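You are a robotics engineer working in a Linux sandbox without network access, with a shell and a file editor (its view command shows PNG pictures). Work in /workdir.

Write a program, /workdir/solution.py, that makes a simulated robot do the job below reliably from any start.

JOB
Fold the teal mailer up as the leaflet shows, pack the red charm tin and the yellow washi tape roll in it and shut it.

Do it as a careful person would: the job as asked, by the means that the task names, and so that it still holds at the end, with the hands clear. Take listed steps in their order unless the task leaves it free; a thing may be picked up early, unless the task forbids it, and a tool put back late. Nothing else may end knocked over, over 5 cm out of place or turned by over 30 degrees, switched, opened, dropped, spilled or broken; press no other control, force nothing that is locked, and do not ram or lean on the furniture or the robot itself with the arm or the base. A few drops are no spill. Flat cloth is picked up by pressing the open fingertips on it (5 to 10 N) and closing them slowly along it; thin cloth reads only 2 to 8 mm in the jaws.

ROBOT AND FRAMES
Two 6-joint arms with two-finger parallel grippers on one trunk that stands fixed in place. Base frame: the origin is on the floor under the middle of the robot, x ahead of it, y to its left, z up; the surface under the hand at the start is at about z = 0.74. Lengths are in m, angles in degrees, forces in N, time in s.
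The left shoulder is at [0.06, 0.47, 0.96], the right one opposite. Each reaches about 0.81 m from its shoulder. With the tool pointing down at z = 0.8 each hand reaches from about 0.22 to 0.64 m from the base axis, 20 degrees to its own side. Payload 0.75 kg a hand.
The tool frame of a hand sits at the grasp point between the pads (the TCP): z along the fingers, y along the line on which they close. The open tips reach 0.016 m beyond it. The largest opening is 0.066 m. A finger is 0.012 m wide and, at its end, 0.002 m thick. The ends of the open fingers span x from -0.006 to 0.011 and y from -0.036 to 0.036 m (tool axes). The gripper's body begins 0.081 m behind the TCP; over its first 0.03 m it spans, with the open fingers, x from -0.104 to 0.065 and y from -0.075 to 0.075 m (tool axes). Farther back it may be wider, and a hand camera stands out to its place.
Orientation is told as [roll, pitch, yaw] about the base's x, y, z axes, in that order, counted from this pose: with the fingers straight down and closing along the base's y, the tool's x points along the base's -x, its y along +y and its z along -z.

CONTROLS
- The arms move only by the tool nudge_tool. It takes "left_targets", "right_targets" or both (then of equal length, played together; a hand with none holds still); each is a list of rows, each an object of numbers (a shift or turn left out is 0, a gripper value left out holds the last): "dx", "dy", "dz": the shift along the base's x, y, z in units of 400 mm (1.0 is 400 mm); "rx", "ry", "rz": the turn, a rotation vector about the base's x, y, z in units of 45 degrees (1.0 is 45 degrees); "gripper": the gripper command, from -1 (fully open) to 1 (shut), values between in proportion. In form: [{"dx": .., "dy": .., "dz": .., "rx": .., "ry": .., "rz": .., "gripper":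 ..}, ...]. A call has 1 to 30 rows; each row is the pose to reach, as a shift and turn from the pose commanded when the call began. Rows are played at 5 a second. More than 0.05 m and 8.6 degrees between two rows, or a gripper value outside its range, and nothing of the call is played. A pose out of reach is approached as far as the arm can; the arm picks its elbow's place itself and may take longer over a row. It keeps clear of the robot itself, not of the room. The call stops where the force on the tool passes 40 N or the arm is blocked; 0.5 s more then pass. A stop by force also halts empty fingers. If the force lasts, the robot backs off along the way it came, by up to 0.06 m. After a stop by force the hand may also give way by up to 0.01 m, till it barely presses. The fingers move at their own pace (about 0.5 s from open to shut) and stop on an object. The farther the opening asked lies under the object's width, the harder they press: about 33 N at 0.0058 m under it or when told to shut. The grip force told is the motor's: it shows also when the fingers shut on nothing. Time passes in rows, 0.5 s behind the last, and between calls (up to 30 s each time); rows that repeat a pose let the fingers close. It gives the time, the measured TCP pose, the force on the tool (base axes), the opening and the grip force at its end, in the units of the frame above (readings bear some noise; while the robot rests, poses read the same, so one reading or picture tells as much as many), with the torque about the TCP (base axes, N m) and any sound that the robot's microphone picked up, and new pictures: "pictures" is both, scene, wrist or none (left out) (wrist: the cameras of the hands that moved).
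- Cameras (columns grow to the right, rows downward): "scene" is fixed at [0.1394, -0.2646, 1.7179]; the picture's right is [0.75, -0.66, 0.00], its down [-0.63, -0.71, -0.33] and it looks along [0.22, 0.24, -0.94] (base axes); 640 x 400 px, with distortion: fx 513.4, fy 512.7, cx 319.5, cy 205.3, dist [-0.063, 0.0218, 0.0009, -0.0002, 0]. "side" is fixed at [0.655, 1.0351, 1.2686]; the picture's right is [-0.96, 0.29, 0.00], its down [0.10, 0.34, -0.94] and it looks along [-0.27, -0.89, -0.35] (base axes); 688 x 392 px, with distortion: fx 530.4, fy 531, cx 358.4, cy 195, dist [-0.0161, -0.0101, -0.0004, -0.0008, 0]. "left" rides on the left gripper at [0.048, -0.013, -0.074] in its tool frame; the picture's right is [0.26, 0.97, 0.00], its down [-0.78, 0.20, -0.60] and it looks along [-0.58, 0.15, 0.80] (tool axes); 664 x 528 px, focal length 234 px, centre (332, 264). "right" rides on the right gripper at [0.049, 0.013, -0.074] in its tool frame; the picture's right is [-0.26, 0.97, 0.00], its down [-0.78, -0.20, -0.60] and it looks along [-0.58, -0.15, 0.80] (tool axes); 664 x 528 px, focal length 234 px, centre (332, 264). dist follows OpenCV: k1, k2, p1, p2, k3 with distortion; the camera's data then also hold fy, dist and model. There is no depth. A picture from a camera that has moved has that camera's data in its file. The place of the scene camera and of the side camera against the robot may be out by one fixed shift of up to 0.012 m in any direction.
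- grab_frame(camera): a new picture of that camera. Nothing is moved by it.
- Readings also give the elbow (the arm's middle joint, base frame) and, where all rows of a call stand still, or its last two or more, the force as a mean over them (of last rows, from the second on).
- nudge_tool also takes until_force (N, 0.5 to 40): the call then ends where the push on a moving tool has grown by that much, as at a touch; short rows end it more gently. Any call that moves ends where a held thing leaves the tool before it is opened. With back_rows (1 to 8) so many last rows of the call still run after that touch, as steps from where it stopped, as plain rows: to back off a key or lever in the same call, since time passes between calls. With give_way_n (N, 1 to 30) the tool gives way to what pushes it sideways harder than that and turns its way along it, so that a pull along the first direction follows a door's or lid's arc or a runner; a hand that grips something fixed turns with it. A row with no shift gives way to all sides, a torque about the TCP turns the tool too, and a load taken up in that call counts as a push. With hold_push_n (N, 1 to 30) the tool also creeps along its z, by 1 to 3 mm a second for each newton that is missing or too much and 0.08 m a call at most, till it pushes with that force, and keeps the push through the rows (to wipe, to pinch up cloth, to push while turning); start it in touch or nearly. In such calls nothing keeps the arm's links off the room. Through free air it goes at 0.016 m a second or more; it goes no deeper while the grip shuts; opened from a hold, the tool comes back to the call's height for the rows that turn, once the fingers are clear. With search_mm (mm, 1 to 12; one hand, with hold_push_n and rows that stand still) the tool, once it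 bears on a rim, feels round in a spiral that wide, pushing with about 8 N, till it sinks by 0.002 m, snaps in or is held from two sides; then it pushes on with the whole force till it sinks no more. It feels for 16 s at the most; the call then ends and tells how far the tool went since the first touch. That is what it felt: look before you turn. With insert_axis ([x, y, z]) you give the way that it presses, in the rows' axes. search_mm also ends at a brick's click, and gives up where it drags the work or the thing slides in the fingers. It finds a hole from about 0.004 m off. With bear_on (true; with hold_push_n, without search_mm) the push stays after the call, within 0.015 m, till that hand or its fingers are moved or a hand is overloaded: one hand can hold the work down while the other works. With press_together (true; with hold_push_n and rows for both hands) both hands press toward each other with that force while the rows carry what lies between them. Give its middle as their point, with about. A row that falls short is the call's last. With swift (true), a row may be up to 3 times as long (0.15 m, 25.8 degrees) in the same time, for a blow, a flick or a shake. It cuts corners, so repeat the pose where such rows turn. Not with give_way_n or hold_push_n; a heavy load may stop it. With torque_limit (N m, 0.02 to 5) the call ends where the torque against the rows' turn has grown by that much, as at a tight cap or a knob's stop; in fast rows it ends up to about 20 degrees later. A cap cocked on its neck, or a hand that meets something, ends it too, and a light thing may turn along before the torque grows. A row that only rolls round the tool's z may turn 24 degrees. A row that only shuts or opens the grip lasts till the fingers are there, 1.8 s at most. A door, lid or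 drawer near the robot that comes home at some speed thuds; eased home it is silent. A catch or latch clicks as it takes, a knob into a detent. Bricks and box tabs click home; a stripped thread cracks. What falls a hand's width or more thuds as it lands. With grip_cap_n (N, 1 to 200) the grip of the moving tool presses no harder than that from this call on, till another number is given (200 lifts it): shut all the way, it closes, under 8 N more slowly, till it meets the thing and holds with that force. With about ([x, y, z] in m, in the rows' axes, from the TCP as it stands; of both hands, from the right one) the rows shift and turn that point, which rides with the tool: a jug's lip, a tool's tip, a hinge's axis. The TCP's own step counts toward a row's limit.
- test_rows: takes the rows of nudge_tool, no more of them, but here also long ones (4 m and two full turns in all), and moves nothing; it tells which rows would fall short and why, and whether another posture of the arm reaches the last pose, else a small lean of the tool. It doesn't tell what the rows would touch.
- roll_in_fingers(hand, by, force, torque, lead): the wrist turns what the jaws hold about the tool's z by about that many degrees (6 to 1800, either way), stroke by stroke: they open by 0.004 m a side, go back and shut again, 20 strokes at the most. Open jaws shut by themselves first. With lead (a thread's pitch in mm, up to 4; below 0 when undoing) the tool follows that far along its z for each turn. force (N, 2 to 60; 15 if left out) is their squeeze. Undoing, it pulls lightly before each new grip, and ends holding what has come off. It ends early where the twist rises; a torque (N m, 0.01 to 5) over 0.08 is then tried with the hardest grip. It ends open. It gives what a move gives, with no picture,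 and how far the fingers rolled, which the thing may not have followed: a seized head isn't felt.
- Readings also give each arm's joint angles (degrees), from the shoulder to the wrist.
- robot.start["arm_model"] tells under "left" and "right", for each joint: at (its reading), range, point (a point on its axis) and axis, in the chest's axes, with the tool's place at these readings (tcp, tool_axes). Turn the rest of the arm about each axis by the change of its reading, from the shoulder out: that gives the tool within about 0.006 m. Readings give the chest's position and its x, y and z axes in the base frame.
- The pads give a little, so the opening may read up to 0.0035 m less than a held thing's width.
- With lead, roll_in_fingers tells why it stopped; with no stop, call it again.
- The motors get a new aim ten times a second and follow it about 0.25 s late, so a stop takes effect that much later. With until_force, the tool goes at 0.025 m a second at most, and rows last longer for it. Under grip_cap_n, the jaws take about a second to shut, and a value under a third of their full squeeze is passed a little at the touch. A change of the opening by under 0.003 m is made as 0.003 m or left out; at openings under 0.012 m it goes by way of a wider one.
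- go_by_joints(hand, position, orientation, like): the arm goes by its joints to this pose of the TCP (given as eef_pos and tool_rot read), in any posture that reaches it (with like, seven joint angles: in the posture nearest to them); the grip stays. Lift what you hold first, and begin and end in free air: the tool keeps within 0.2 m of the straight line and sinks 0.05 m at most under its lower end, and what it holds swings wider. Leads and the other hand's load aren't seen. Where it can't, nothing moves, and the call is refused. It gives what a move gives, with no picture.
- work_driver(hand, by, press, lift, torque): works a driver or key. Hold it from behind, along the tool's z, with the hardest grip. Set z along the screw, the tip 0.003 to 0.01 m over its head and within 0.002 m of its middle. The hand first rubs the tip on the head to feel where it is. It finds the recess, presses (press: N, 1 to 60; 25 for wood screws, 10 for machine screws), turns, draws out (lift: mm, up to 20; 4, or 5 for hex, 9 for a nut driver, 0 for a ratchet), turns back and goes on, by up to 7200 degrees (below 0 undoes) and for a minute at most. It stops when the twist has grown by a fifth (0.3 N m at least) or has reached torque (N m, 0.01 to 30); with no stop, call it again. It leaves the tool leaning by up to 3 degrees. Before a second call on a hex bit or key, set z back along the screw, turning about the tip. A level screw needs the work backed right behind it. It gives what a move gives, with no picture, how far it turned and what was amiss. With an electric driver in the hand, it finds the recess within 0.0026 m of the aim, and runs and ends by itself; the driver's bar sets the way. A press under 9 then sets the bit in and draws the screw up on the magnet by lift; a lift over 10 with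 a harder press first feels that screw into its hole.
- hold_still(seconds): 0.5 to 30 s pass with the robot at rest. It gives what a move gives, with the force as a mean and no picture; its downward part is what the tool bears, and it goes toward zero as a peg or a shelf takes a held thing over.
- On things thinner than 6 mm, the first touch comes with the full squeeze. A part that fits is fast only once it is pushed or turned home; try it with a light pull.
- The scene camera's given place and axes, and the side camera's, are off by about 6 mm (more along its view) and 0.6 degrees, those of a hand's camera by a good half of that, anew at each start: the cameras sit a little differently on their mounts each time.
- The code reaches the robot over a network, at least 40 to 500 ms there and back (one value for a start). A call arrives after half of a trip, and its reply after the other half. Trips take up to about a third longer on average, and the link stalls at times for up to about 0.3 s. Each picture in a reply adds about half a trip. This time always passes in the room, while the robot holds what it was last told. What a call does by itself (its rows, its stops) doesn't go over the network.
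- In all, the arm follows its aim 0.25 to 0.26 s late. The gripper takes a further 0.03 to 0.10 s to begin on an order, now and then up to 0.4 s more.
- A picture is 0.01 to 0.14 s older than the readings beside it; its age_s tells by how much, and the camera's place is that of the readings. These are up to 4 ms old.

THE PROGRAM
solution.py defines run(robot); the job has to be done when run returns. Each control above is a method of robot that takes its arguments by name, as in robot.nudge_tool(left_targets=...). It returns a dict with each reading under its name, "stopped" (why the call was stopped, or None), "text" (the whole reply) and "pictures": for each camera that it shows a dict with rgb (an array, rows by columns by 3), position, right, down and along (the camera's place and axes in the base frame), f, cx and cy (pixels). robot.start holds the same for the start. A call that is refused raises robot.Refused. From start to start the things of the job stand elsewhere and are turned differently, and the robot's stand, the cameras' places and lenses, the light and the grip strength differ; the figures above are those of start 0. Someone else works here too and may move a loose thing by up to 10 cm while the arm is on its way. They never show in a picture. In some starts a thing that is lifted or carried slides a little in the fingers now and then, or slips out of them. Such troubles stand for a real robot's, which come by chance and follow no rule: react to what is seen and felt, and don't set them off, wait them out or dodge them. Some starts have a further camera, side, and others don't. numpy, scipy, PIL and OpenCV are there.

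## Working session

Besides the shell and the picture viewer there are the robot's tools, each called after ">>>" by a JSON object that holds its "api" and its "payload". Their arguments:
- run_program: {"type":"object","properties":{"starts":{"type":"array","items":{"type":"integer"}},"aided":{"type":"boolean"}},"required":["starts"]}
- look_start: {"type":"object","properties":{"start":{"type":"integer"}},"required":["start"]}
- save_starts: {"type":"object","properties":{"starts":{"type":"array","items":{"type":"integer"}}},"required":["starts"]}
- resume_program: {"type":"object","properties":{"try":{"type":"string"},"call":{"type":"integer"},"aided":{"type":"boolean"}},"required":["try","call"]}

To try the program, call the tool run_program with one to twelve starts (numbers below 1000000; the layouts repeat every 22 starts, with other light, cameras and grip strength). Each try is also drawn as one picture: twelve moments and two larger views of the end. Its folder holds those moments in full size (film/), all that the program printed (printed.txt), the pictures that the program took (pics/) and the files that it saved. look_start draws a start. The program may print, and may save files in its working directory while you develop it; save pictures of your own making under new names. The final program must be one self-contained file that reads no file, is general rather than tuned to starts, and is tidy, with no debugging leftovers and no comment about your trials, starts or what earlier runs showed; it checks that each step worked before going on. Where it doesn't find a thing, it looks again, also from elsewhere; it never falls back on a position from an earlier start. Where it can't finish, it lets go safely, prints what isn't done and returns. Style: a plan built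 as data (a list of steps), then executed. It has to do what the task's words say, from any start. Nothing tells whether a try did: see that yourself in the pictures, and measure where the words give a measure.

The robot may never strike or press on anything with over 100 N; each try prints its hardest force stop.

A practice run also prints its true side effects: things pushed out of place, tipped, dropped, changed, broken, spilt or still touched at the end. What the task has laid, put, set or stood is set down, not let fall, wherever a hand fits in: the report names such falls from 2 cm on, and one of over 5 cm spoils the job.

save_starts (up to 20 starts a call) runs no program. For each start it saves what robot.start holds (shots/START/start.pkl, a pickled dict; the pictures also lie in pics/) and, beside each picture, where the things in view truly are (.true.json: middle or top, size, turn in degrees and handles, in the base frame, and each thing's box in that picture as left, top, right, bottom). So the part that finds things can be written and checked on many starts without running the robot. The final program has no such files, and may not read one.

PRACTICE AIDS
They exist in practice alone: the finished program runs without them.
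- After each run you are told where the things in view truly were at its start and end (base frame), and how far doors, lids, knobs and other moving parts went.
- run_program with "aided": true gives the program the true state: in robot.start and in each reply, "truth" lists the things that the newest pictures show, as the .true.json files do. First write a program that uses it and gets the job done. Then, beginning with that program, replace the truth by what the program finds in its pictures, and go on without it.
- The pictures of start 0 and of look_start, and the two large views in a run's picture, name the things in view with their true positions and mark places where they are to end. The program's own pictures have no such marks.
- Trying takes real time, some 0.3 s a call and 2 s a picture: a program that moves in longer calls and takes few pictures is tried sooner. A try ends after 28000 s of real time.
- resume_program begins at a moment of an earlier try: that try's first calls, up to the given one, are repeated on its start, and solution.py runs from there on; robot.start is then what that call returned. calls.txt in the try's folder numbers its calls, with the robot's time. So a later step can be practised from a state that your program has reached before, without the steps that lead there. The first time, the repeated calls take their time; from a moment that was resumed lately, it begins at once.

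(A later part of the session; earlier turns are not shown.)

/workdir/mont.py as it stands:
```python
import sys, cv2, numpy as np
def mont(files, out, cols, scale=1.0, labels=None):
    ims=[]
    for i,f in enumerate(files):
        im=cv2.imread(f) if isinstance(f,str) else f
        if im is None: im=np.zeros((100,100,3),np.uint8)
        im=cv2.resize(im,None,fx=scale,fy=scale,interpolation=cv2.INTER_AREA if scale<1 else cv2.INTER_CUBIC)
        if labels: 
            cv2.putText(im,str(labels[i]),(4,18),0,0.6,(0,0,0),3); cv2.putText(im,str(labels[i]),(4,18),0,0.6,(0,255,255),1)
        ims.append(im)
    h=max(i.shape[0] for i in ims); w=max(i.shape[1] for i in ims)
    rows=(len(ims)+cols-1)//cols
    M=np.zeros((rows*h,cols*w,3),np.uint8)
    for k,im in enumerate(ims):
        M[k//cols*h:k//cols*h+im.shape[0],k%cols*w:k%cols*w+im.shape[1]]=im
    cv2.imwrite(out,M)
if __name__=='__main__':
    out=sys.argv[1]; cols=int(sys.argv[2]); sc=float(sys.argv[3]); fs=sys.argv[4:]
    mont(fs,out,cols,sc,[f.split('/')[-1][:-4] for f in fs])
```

View /workdir/v/m.png

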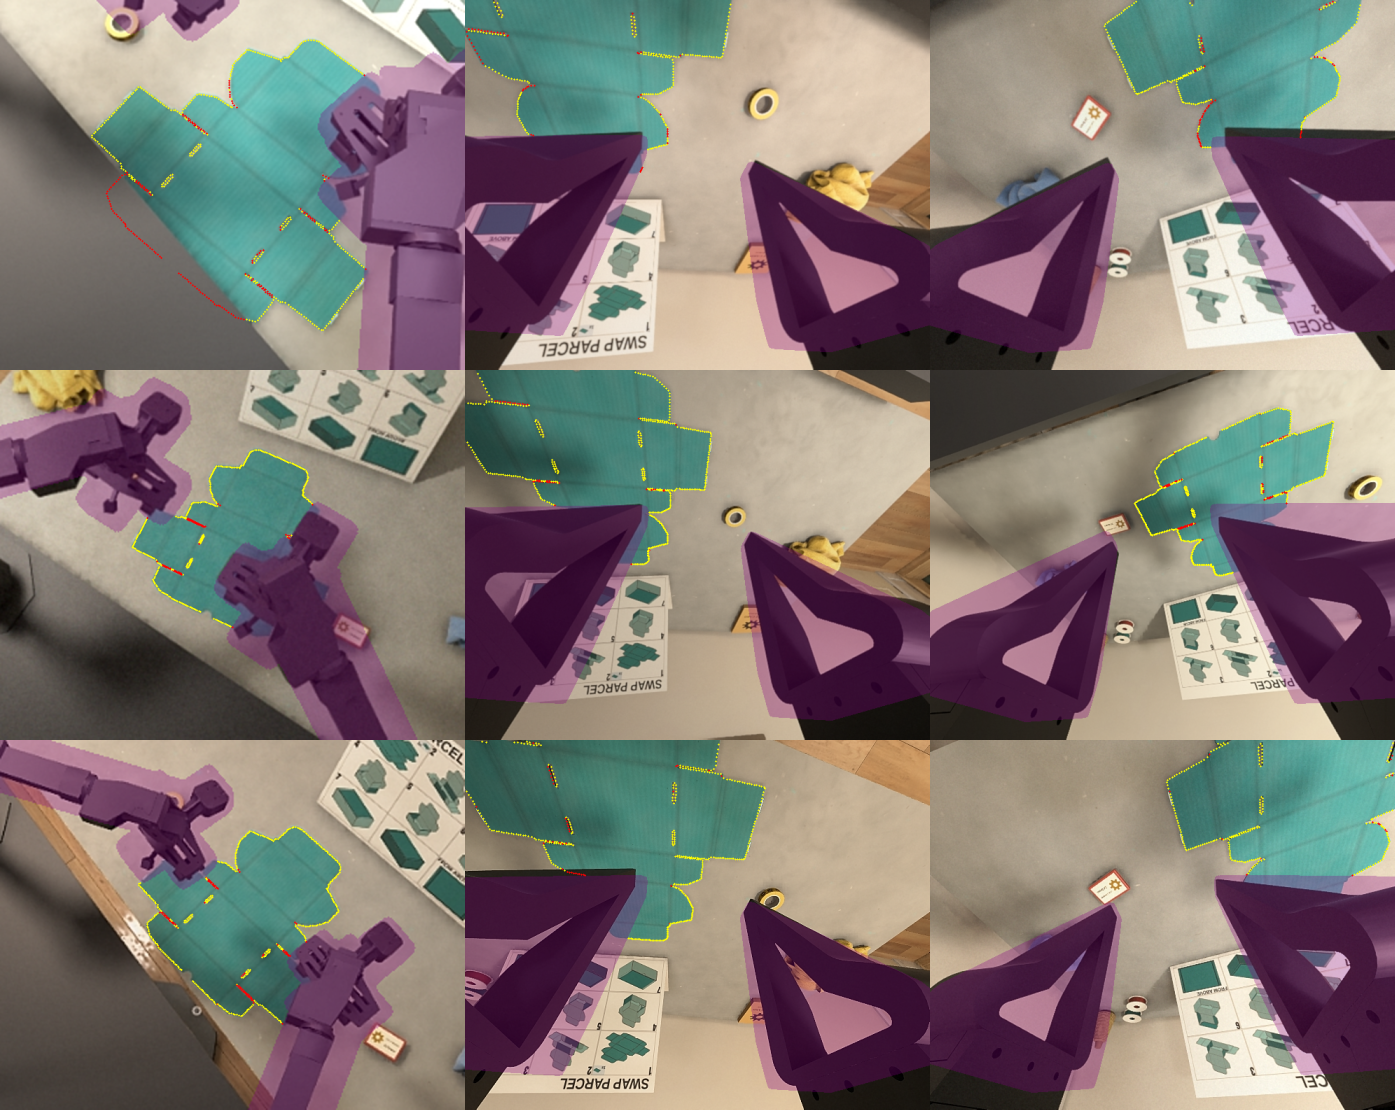

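```bash
cd /workdir; ls
```

```text
an4.py
an5.py
an6.py
an7.py
an8.py
an9.py
dv.py
e30.py
e31.py
e32.py
e33.py
e34.py
e35.py
e36.py
e37.py
geo.py
hand.py
kin.py
kinlib.py
lib4.py
model.py
mont.py
old
opt.py
pics
res.py
runs
shots
solution.py
src
start0
steps.py
t.py
util.py
v
vis0.py
```

```bash
cd /workdir; cat src/1_model.py
```

```text
"""Folds a die-cut mailer, packs a tin and a tape roll in it and shuts it.

Lengths are in mm, angles in degrees, forces in N, moments in N m. The mailer's frame lies on the
table under the middle of its floor: u towards the lid, v to the left, z up.
"""
import re
from dataclasses import dataclass, field, replace
from functools import partial
from typing import Callable

import cv2
import numpy as np
from scipy.linalg import block_diag
from scipy.ndimage import gaussian_filter1d
from scipy.spatial import ConvexHull
from scipy.spatial.transform import Rotation

# ---------------------------------------------------------------- geometry

X, Y, Z = np.eye(3)
DOWN = np.diag([-1.0, 1.0, -1.0])
TABLE = 740.0


class Failed(Exception):
    """A step did not go as planned."""


def vec(*values):
    return np.array(values, float)


def cos(angle):
    return np.cos(np.radians(angle))


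def sin(angle):
    return np.sin(np.radians(angle))


def wrap(angle):
    return (angle + 180) % 360 - 180


def rot(axis, angle=1.0):
    return cv2.Rodrigues(np.asarray(axis, float) * np.radians(angle))[0]


def turn_between(start, end):
    return Rotation.from_matrix(end @ start.T).as_rotvec(degrees=True)


def tool(towards, tilt, spin=0):
    """Axes of a hand that is spun about the vertical and then leans towards an azimuth."""
    return rot(rot(Z, towards) @ Y, tilt) @ rot(Z, spin) @ DOWN


def leaning(towards, tilt, spin=0):
    """Like tool, with the spin counted from where the jaws close in the plane of the lean."""
    return tool(towards, tilt, towards - 90 + spin)


# ---------------------------------------------------------------- the arms

SIGN = {"left": 1, "right": -1}
UPPER_ARM, FOREARM, WRIST, ELBOW_RISE = 305.9, 300.3, 199.7, 11.31
FINGERTIP = vec(2, 0, 16)
WIDE = 66.0
STIFFNESS = vec(78, 180, 300, 50, 80, 15)


def shoulder(side):
    return vec(60, 470 * SIGN[side], 960)


def chain(side, q):
    """The joints' axes, a point on each, and the tool's place and axes."""
    s, root = -SIGN[side], shoulder(side)
    waist = rot(Z, s * q[0])
    elbow = root + waist @ rot(Y, q[1] + ELBOW_RISE) @ Z * UPPER_ARM
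    forearm = waist @ rot(Y, q[1] + q[2])
    wrist = elbow + forearm[:, 2] * FOREARM
    rolled = forearm @ rot(Z, s * q[3])
    bent = rolled @ rot(Y, q[4])
    axes = np.array([s * Z, waist[:, 1], waist[:, 1], s * forearm[:, 2], rolled[:, 1], s * bent[:, 2]])
    points = np.array([root, root, elbow, wrist, wrist, wrist])
    return axes, points, wrist + WRIST * bent[:, 2], bent @ rot(Z, s * q[5])


def forward(side, q):
    return chain(side, q)[2:]


def postures(side, p, R):
    """The two sets of joint angles, wrist plain and flipped, that reach a pose."""
    s, w = -SIGN[side], p - WRIST * R[:, 2] - shoulder(side)
    d = min(np.linalg.norm(w), UPPER_ARM + FOREARM - 1e-3)
    heading, slope = np.degrees([np.arctan2(w[1], w[0]), np.arctan2(np.hypot(w[0], w[1]), w[2])])
    upper = slope - np.degrees(np.arccos((UPPER_ARM**2 + d**2 - FOREARM**2) / (2 * UPPER_ARM * d)))
    lower = slope + np.degrees(np.arccos((FOREARM**2 + d**2 - UPPER_ARM**2) / (2 * FOREARM * d)))
    hand = (rot(Z, heading) @ rot(Y, lower)).T @ R
    roll, bend, twist = Rotation.from_matrix(hand).as_euler("ZYZ", degrees=True)
    q = vec(s * heading, upper - ELBOW_RISE, lower - upper + ELBOW_RISE, s * roll, bend, s * twist)
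    return q, wrap(q * [1, 1, 1, 1, -1, 1] + [0, 0, 0, 180, 0, 180])


def inverse(side, p, R, near):
    return min((near + wrap(q - near) for q in postures(side, p, R)), key=lambda q: np.abs(q - near).sum())


def slack(side, q):
    """How far each joint sags under the arm's weight, and its dead band."""
    axes, points, _, R = chain(side, q)

    def lever(arm):
        return (np.cross(arm / 1000, -Z) * axes).sum(1)

    sag = (lever(points[2] - points) * [0, 2.09, 0, 0, 0, 0] + lever(points[3] - points) * [0, 1.48, 1.59, 0, 0, 0]
           + lever(R[:, 2] * 100) * [0, 2.1, 1.26, 5.07, 2.44, 0])
    return sag, vec(0.14, 0.28 + 0.45 * sag[1], 0.37, 0.19, 0.22, 0.15)


def bending(side, q, load):
    """How far the soft joints give under a load: force, moment and its point in the tool's frame."""
    axes, points, p, R = chain(side, q)
    torques = np.cross(axes, (p + R @ load[6:] - points) / 1000) @ load[:3] + axes @ load[3:6]
    return np.degrees(torques / STIFFNESS)


def cuboid(xs, ys, zs):
    return np.array([(x, y, z) for x in xs for y in ys for z in zs], float)


def bodies(side, q, width):
    """Corners of convex bodies that enclose the two fingers, the gripper and the arm."""
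    _, points, p, R = chain(side, q)
    a = width / 2
    fingers = [np.vstack([cuboid((-3, 7), (s * a, s * (a + 2)), (16,)),
                          cuboid((-28, 23), (s * (a + 4), s * (a + 31)), (-45, -60))]) for s in (1, -1)]
    gripper = [cuboid((-34, 24), (-75, 75), (-100, -60)), cuboid((-30, 30), (-30, 30), (-215, -81)),
               cuboid((-108, -30), (-25, 25), (-148, -98)), cuboid((25, 68), (-28, 28), (-95, -62))]
    joint = 50 * np.vstack([np.eye(3), -np.eye(3)])
    return [part @ R.T + p for part in fingers + gripper] + [np.vstack([joint + points[k], joint + points[k + 1]]) for k in (1, 2)]


# ---------------------------------------------------------------- the mailer

@dataclass
class Panel:
    parent: str
    pivot: tuple
    axis: np.ndarray
    corners: list
    creased: tuple


def die_cut():
    """The flat blank. A panel's `creased` numbers the sides that are creases, not cuts."""
    def mirrored(half):
        return half + [(u, -v) for u, v in half[::-1]]

    panels = {
        "floor": Panel(None, None, None, mirrored([(-56.5, 88.2), (56.5, 88.2)]), (0, 1, 2, 3)),
        "front": Panel("floor", (-56.5, 0), Y, mirrored([(-56.5, 85), (-115, 85)]), (0, 2, 3)),
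        "back": Panel("floor", (56.5, 0), -Y, mirrored([(56.5, 85), (115.5, 85)]), (0, 1, 2, 3)),
        "lid": Panel("back", (115.5, 0), -Y, mirrored([(115.5, 77), (225.3, 77)]), (0, 1, 2, 3)),
        "tuck": Panel("lid", (225.3, 0), -Y, mirrored([(225.3, 73), (261, 72.5), (271, 66.8), (276, 59), (277.8, 52)]), (9,)),
    }
    ear = [(59.1, 85), (59.1, 134), (63, 137.3), (96.7, 137.3), (110.2, 113.6), (112.7, 85)]
    wing = [(117, 77), (118, 87), (125, 99.5), (141, 114.8), (167, 128.6), (199, 128), (217.6, 77)]
    for side, s in SIGN.items():
        for name, parent, corners, creased in (
                ("front ear", "front", [(-u, v) for u, v in ear], (5,)),
                ("back ear", "back", ear, (5,)),
                ("outer", "floor", [(-57.2, 88.2), (57.2, 88.2), (57.2, 147.3), (-57.2, 147.3)], (0, 2)),
                ("top", f"{side} outer", [(-53.2, 147.3), (53.2, 147.3), (53.2, 154.1), (-53.2, 154.1)], (0, 2)),
                ("inner", f"{side} top", [(-53, 154.1), (53, 154.1), (50.7, 211.5), (-50.7, 211.5)], (0,)),
                ("wing", "lid", wing, (6,))):
            panels[f"{side} {name}"] = Panel(parent, (0, s * corners[0][1]), s * X, [(u, s * v) for u, v in corners], creased)
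    return panels


PANELS = die_cut()
NAMES = list(PANELS)
CREASES = NAMES[1:]
CARD = 3.0


def fold(angles):
    """Each panel's turn and shift from its place in the flat blank."""
    frames = {"floor": (np.eye(3), np.zeros(3))}
    for name in CREASES:
        panel = PANELS[name]
        (R, t), turn, pivot = frames[panel.parent], rot(panel.axis, angles[name]), vec(*panel.pivot, CARD / 2)
        frames[name] = R @ turn, R @ (pivot - turn @ pivot) + t
    return frames


def carried_by(name):
    return [name] + [n for child in CREASES if PANELS[child].parent == name for n in carried_by(child)]


def outline_points(spacing=3.5):
    """Points along the panels' sides and the floor's slots: place, outward direction, panel, on a crease."""
    rows = []
    for k, (name, panel) in enumerate(PANELS.items()):
        corners = np.array(panel.corners)
        for i, (a, b) in enumerate(zip(corners, np.roll(corners, -1, 0))):
            length = np.linalg.norm(b - a)
            out = vec(b[1] - a[1], a[0] - b[0]) / length
            out *= np.sign(out @ (a - corners.mean(0)))
            count = max(int(length / spacing), 1)
            for p in a + (b - a) * (np.arange(count)[:, None] + 0.5) / count:
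                in_thumb_notch = name == "front" and i == 1 and abs(p[1]) < 13
                if not in_thumb_notch:
                    rows.append(([*p, CARD / 2], [*out, 0], k, i in panel.creased))
    slot = [((u, v), (0, out)) for u in np.arange(21, 40, spacing) for v, out in ((80.9, 1), (85, -1))]
    slot += [((18.1, 83), (1, 0)), ((40.7, 83), (-1, 0))]
    for flip in ((1, 1), (1, -1), (-1, 1), (-1, -1)):
        rows += [([*np.multiply(p, flip), CARD / 2], [*np.multiply(out, flip), 0], 0, False) for p, out in slot]
    return [np.array(column) for column in zip(*rows)]


EDGE_POINT, EDGE_OUT, EDGE_PANEL, EDGE_CREASED = outline_points()
EDGE_MOVED = {name: np.isin(EDGE_PANEL, [NAMES.index(n) for n in carried_by(name)]) for name in CREASES}
SLABS = [np.unique(ConvexHull([(u, v, z) for u, v in panel.corners for z in (0.2, CARD - 0.2)]).equations.round(5), axis=0)
         for panel in PANELS.values()]


def first_hit(frames, eye, points, own=-1):
    """For each ray from the eye to a point, the share of the way at which it enters a panel."""
    first = np.full(len(points), np.inf)
    for k, (faces, (R, t)) in enumerate(zip(SLABS, frames.values())):
        normals = faces[:, :3] @ R.T
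        rate = normals @ (points - eye).T + 1e-9
        share = -(normals @ (eye - t) + faces[:, 3])[:, None] / rate
        enters, leaves = np.where(rate < 0, share, 0).max(0), np.where(rate > 0, share, np.inf).min(0)
        first = np.where((enters < leaves) & (own != k), np.minimum(first, enters), first)
    return first
```

```bash
cd /workdir; cat src/2_sight.py; cat dv.py; cat an9.py
```

```text
# ---------------------------------------------------------------- pictures

def joints_read(reply, side):
    R = Rotation.from_euler("xyz", reply[f"{side}_tool_rot"], degrees=True).as_matrix() @ DOWN
    return inverse(side, np.array(reply[f"{side}_eef_pos"]) * 1000, R, np.delete(reply[f"{side}_joint angles"], 2))


class View:
    """A picture, its camera, and the readings that were taken with it."""

    def __init__(self, name, reply):
        self.name, self.lens = name, reply["pictures"][name]
        self.joints = {side: joints_read(reply, side) for side in SIGN}
        self.widths = {side: reply[f"{side}_width"] * 1000 for side in SIGN}
        self.eye = np.array(self.lens["position"]) * 1000
        self.axes = Rotation.from_matrix(np.array([self.lens[k] for k in ("right", "down", "along")]).T).as_matrix()
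        self.rgb = cv2.GaussianBlur(self.lens["rgb"].astype(np.float32), (0, 0), 0.7)
        red, green = self.rgb[..., 0], self.rgb[..., 1]
        self.teal = np.minimum((green - red) / (green + red + 16), 0.45)
        self.tone = np.log(green + 8)
        self.free = np.ones_like(green)

    def project(self, points, camera):
        eye, axes = camera
        lens, d = self.lens, (points - eye) @ axes
        x, y = (d[..., k] / np.maximum(d[..., 2], 1e-3) for k in (0, 1))
        if "dist" in lens:
            k1, k2, p1, p2, k3 = lens["dist"]
            r2 = np.minimum(x * x + y * y, 1.5)
            scale = 1 + r2 * (k1 + r2 * (k2 + r2 * k3))
            x, y = x * scale + 2 * p1 * x * y + p2 * (r2 + 2 * x * x), y * scale + p1 * (r2 + 2 * y * y) + 2 * p2 * x * y
        return np.stack([lens["f"] * x + lens["cx"], lens.get("fy", lens["f"]) * y + lens["cy"]], -1)

    def cover(self, corners, camera):
        """Marks the pixels that a convex body hides."""
        share = np.linspace(0, 1, 12)[:, None, None, None]
        points = (corners[:, None] * share + corners * (1 - share)).reshape(-1, 3)
        points = points[(points - camera[0]) @ camera[1][:, 2] > 6]
        if len(points) > 2:
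            hull = cv2.convexHull(np.clip(self.project(points, camera), -4000, 4000).astype(np.int32))
            cv2.fillConvexPoly(self.free, hull, 0)
            cv2.polylines(self.free, [hull], True, 0, 10 if self.name in SIGN else 5)

    def outline(self, camera, frames, among=True):
        """The outline points in sight: their numbers, places, pixels, outward normals, and whether
        they only show as one shade of teal against another."""
        eye, axes = camera
        R, t = (np.array(part)[EDGE_PANEL] for part in zip(*frames.values()))
        points, out = np.einsum("nij,nj->ni", R, EDGE_POINT) + t, np.einsum("nij,nj->ni", R, EDGE_OUT)
        distance = np.linalg.norm(eye - points, axis=1)
        back = (eye - points) / distance[:, None]
        facing = (R[:, :, 2] * back).sum(1)
        points += R[:, :, 2] * np.sign(facing)[:, None] * CARD / 2
        pixels = self.project(points, camera)
        inside = ((pixels > 2) & (pixels < np.array(self.free.shape[::-1]) - 3)).all(1)
        k = np.flatnonzero(among & inside & (np.abs(facing) > 0.1) & ((points - eye) @ axes[:, 2] > 15))
        k = k[self.free[pixels[k, 1].astype(int), pixels[k, 0].astype(int)] > 0]
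        k = k[first_hit(frames, eye, points[k] - out[k], EDGE_PANEL[k]) > 0.995]
        beyond = points[k] + out[k] * (3.5 / np.maximum(np.abs(facing[k]), 0.3))[:, None]
        backed = np.isfinite(first_hit(frames, eye, beyond))
        cut_shows = (out[k] * back[k]).sum(1) * CARD * self.lens["f"] / distance[k] > 1
        usable = ~(EDGE_CREASED[k] & backed)
        k, faint = k[usable], (backed & ~cut_shows)[usable]
        along = self.project(points[k] + np.cross(R[k, :, 2], out[k]), camera) - pixels[k]
        normals = along[:, ::-1] * [1, -1] / np.linalg.norm(along, axis=1)[:, None]
        normals *= np.sign(((self.project(points[k] + out[k], camera) - pixels[k]) * normals).sum(1))[:, None]
        return k, points[k], pixels[k], normals, faint

    def edges(self, pixels, normals, faint, windows):
        """Offset and strength (0 to 1) of the likeliest edge across each outline point."""
        if len(pixels) == 0:
            return np.zeros(0), np.zeros(0)
        blur = np.clip(np.median(windows) / 4, 0.6, 4)
        half = int(4 * windows.max() + 6 * blur)
        offsets = np.arange(-half, half + 1) / 2
        grid = (pixels[:, None] + normals[:, None] * offsets[:, None]).astype(np.float32)

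        def profile(image):
            return cv2.remap(image, grid, None, cv2.INTER_LINEAR, borderMode=cv2.BORDER_REPLICATE)

        def rise(image):
            return gaussian_filter1d(profile(image), 2 * blur, axis=1, order=1, mode="nearest") * 5 * np.hypot(blur, 1)

        response = -rise(self.teal) / 0.3
        response = np.where(faint[:, None], np.maximum(0.7 * response, np.minimum(2 * np.abs(rise(self.tone)), 0.7)), response)
        peak = (response >= np.roll(response, 1, 1)) & (response >= np.roll(response, -1, 1)) & (profile(self.free) > 0.99)
        strength = np.clip((response - 0.15) / 0.6, 0, 1) * peak
        best = (strength * np.exp(-0.5 * (offsets / (1.3 * windows[:, None])) ** 2)).argmax(1)
        return offsets[best], strength[np.arange(len(best)), best]


# ---------------------------------------------------------------- what is known of the world

ERRORS = {"left": slice(0, 12), "right": slice(12, 24), "scene": slice(24, 30)}
PLACE = slice(30, 33)
KNOWN = 33


class World:
    """Estimates, from edges in the pictures, the mailer's place and crease angles together with the
    errors of the arms' joint readings and of the cameras' mounts."""

    def __init__(self):
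        arm = [0.8, 0.8, 0.8, 1.5, 1.5, 1.5] + [3] * 3 + [0.4] * 3
        self.state = np.zeros(KNOWN)
        self.state[PLACE] = 330, 0, 0
        self.cov = np.diag(np.square(arm + arm + [9] * 3 + [0.6] * 3 + [30, 30, 10]))
        self.angles = dict.fromkeys(CREASES, 0.0)
        self.doubt = dict.fromkeys(CREASES, 0.5)

    def frame(self, state=None):
        x, y, yaw = (self.state if state is None else state)[PLACE]
        return vec(x, y, TABLE), rot(Z, yaw)

    def joint_errors(self, side):
        return self.state[ERRORS[side]][:6]

    def camera(self, view, state=None):
        """The camera's true place and axes in the base frame."""
        errors = (self.state if state is None else state)[ERRORS[view.name]]
        if view.name not in SIGN:
            return view.eye + errors[:3], rot(errors[3:]) @ view.axes
        q = view.joints[view.name]
        (p_read, R_read), (p, R) = forward(view.name, q), forward(view.name, q + errors[:6])
        return p + R @ (R_read.T @ (view.eye - p_read) + errors[6:9]), R @ rot(errors[9:]) @ R_read.T @ view.axes

    def camera_at_mailer(self, view, state=None):
        (origin, R), (eye, axes) = self.frame(state), self.camera(view, state)
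        return R.T @ (eye - origin), R.T @ axes

    def mask_robot(self, view):
        for side in SIGN:
            parts = bodies(side, view.joints[side] + self.joint_errors(side), view.widths[side])
            for corners in parts[:2] if side == view.name else parts:
                view.cover(corners, self.camera(view))

    def loosen(self, shift, turn):
        """Allows for the mailer having moved."""
        self.cov[PLACE, PLACE] += np.diag(np.square([shift, shift, turn]))

    def expect(self, angles, doubt=10):
        self.angles.update(angles)
        self.doubt.update(dict.fromkeys(angles, doubt))

    def camera_slopes(self, view):
        """How the camera shifts and turns against the mailer with each unknown."""
        eye, axes = self.camera_at_mailer(view)
        slopes = np.zeros((6, KNOWN))
        for k in np.r_[ERRORS[view.name], PLACE]:
            moved_eye, moved_axes = self.camera_at_mailer(view, self.state + 0.01 * np.eye(KNOWN)[k])
            slopes[:, k] = np.r_[moved_eye - eye, turn_between(axes, moved_axes)] / 0.01
        return slopes

    def fitted(self, views, rounds=9):
        """A new World in which the outline is drawn onto the pictures' edges, in narrowing windows."""
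        jitter = [[0.6] * 3 + [0.15] * 3 if view.name in SIGN else [0.2] * 3 + [0.02] * 3 for view in views]
        start = np.r_[self.state, [self.angles[name] for name in CREASES], np.zeros(6 * len(views))]
        spread = block_diag(self.cov, np.diag(np.square(np.r_[[self.doubt[name] for name in CREASES], np.ravel(jitter)])))
        prior, x, creases = np.linalg.inv(spread), start.copy(), slice(KNOWN, KNOWN + len(CREASES))
        slopes = [self.camera_slopes(view) for view in views]
        for _ in range(rounds):
            frames, rows = fold(dict(zip(CREASES, x[creases]))), []
            for i, view in enumerate(views):
                own = slice(creases.stop + 6 * i, creases.stop + 6 * i + 6)
                eye, axes = self.camera_at_mailer(view, x)
                camera = eye + x[own][:3], rot(x[own][3:]) @ axes
                k, points, pixels, normals, faint = view.outline(camera, frames)
                pull = (((view.project(points + 0.1 * np.eye(3)[:, None], camera) - pixels) * normals).sum(2) / 0.1).T
                J = np.zeros((len(k), len(x)))
                J[:, own] = -np.c_[pull, np.radians(np.cross(points - camera[0], pull))]
                J[:, :KNOWN] = J[:, own] @ slopes[i]
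                for column, name in enumerate(CREASES, KNOWN):
                    (R, t), panel = frames[name], PANELS[name]
                    swing = np.cross(R @ panel.axis, points - R @ [*panel.pivot, CARD / 2] - t)
                    J[:, column] = np.radians((swing * pull).sum(1)) * EDGE_MOVED[name][k]
                windows = np.clip(1.3 * np.sqrt((J @ spread * J).sum(1)), 1.3, 24)
                rows.append((J, windows, *view.edges(pixels, normals, faint, windows)))
            J, windows, offsets, strength = (np.concatenate(column) for column in zip(*rows))
            step = np.zeros(len(x))
            for _ in range(4):
                weights = strength / (1 + ((offsets - J @ step) / (0.6 * windows)) ** 2) ** 2 / (8 * np.maximum(0.4 * windows, 1) ** 2)
                cov = np.linalg.inv(J.T * weights @ J + prior)
                step = cov @ (J.T @ (weights * offsets) - prior @ (x - start))
            x += step
            spread = 0.45 * spread + 0.55 * cov
        world = World()
        world.state, world.cov = x[:KNOWN], cov[:KNOWN, :KNOWN]
        world.angles, world.doubt = dict(zip(CREASES, x[creases])), dict(zip(CREASES, np.sqrt(np.diag(cov)[creases])))
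        return world

    def support(self, views, angles=None, among=True, within=1.5):
        """How many of the outline points in sight lie on an edge, and how many are in sight."""
        frames, found, seen = fold(angles or self.angles), 0, 0
        for view in views:
            camera = self.camera_at_mailer(view)
            k, points, pixels, normals, faint = view.outline(camera, frames, among)
            windows = np.clip(within * view.lens["f"] / np.linalg.norm(points - camera[0], axis=1), 1.2, 10)
            offsets, strength = view.edges(pixels, normals, faint, windows)
            found += (np.minimum(2 * strength, 1) * (np.abs(offsets) <= windows)).sum()
            seen += len(k)
        return found, seen

    def agreement(self, views, among=True):
        found, seen = self.support(views, among=among)
        return found / max(seen, 1)

    def merit(self, views, **options):
        found, seen = self.support(views, **options)
        return found - 0.45 * seen

    def scan(self, views, name):
        """The angle of one crease, out of its whole range, that the pictures bear out best."""
        return max(np.arange(0, 125, 4.0), key=lambda angle: self.merit(
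            views, angles={**self.angles, name: angle}, among=EDGE_MOVED[name], within=2.5))

    def search(self, view, turns):
        """Moves the mailer to where its silhouette covers the most teal of the scene picture."""
        camera, frames = self.camera(view), fold(self.angles)
        score = cv2.resize(np.clip((view.teal - 0.14) * 12, -1, 1) * view.free, None, fx=0.5, fy=0.5, interpolation=cv2.INTER_AREA)
        shapes = [np.c_[PANELS[name].corners, np.full(len(PANELS[name].corners), CARD)] @ R.T + t for name, (R, t) in frames.items()]
        for turns in (turns, np.arange(-6, 7, 2)):
            origin, matches = self.frame()[0], []
            middle = view.project(origin, camera)
            for yaw in self.state[PLACE][2] + turns:
                stamp = np.zeros((241, 241), np.float32)
                for shape in shapes:
                    pixels = (view.project(shape @ rot(Z, yaw).T + origin, camera) - middle) / 2 + 120
                    cv2.fillConvexPoly(stamp, np.round(pixels).astype(np.int32), 1)
                _, best, _, at = cv2.minMaxLoc(cv2.filter2D(score, -1, stamp, borderType=cv2.BORDER_CONSTANT))
                matches.append((best, yaw, at))
            _, yaw, at = max(matches)
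            ray = camera[1] @ [(2 * at[0] - view.lens["cx"]) / view.lens["f"], (2 * at[1] - view.lens["cy"]) / view.lens["f"], 1]
            self.state[PLACE] = *(camera[0] + ray * (TABLE - camera[0][2]) / ray[2])[:2], wrap(yaw)


exec(open('/workdir/src/1_model.py').read()+open('/workdir/src/2_sight.py').read())
import pickle,time,copy,glob,json
from mont import mont
np.set_printoptions(precision=1,suppress=True,linewidth=200)
def draw(w,v,scale=1):
    im=v.lens['rgb'][:,:,::-1].copy(); m=v.free<0.5; im[m]=im[m]*0.7+np.array([40,0,40]); cam=w.camera_at_mailer(v)
    k,P,px,n,faint=v.outline(cam,fold(w.angles)); win=np.clip(1.5*v.lens['f']/np.linalg.norm(P-cam[0],axis=1),1.2,10); off,s=v.edges(px,n,faint,win)
    if v.name=='scene':
        c=v.project(vec(20,0,30),cam).astype(int); x0,y0=np.clip(c-[166,132],0,[im.shape[1]-332,im.shape[0]-264]); im=cv2.resize(im[y0:y0+264,x0:x0+332],None,fx=2,fy=2,interpolation=cv2.INTER_CUBIC); px=(px-[x0,y0])*2+0.5
    for p,ok in zip(px,(np.abs(off)<=win)&(s>0.25)): cv2.circle(im,tuple(int(x) for x in np.round(p)),1,(0,255,255) if ok else (0,0,255),-1)
    return im
from dv import *
ims=[]
for i in range(22):
    r=pickle.load(open(f'shots/{i}/start.pkl','rb')); w=World(); t=time.time()
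    T={x['name']:x for f in glob.glob(f'shots/{i}/pics/*.true.json') for x in json.load(open(f))['things']}['teal mailer']
    V=[View(n,r) for n in ('scene','left','right')]
    for v in V: w.mask_robot(v)
    w.search(V[0],np.arange(-180,180,8)); s=w.state[PLACE].copy(); t1=time.time()-t
    w.cov[PLACE,PLACE]=np.diag([12,12,3.])**2
    w1=w.fitted(V[:1]); w2=w1.fitted(V); tr=np.r_[np.array(T['centre'][:2])*1000,T['yaw']+90]
    print(i,tr,'search',s-tr,'scene',w1.state[PLACE]-tr,'all',w2.state[PLACE]-tr,'agree',[round(w2.agreement([v]),2) for v in V],[w2.support([v])[1] for v in V],'%.1f %.1f'%(t1,time.time()-t))
    ims.append([draw(w2,v) for v in V])
mont(sum([ims[i] for i in (0,5,12)],[]),'v/m.png',3,0.7)
```

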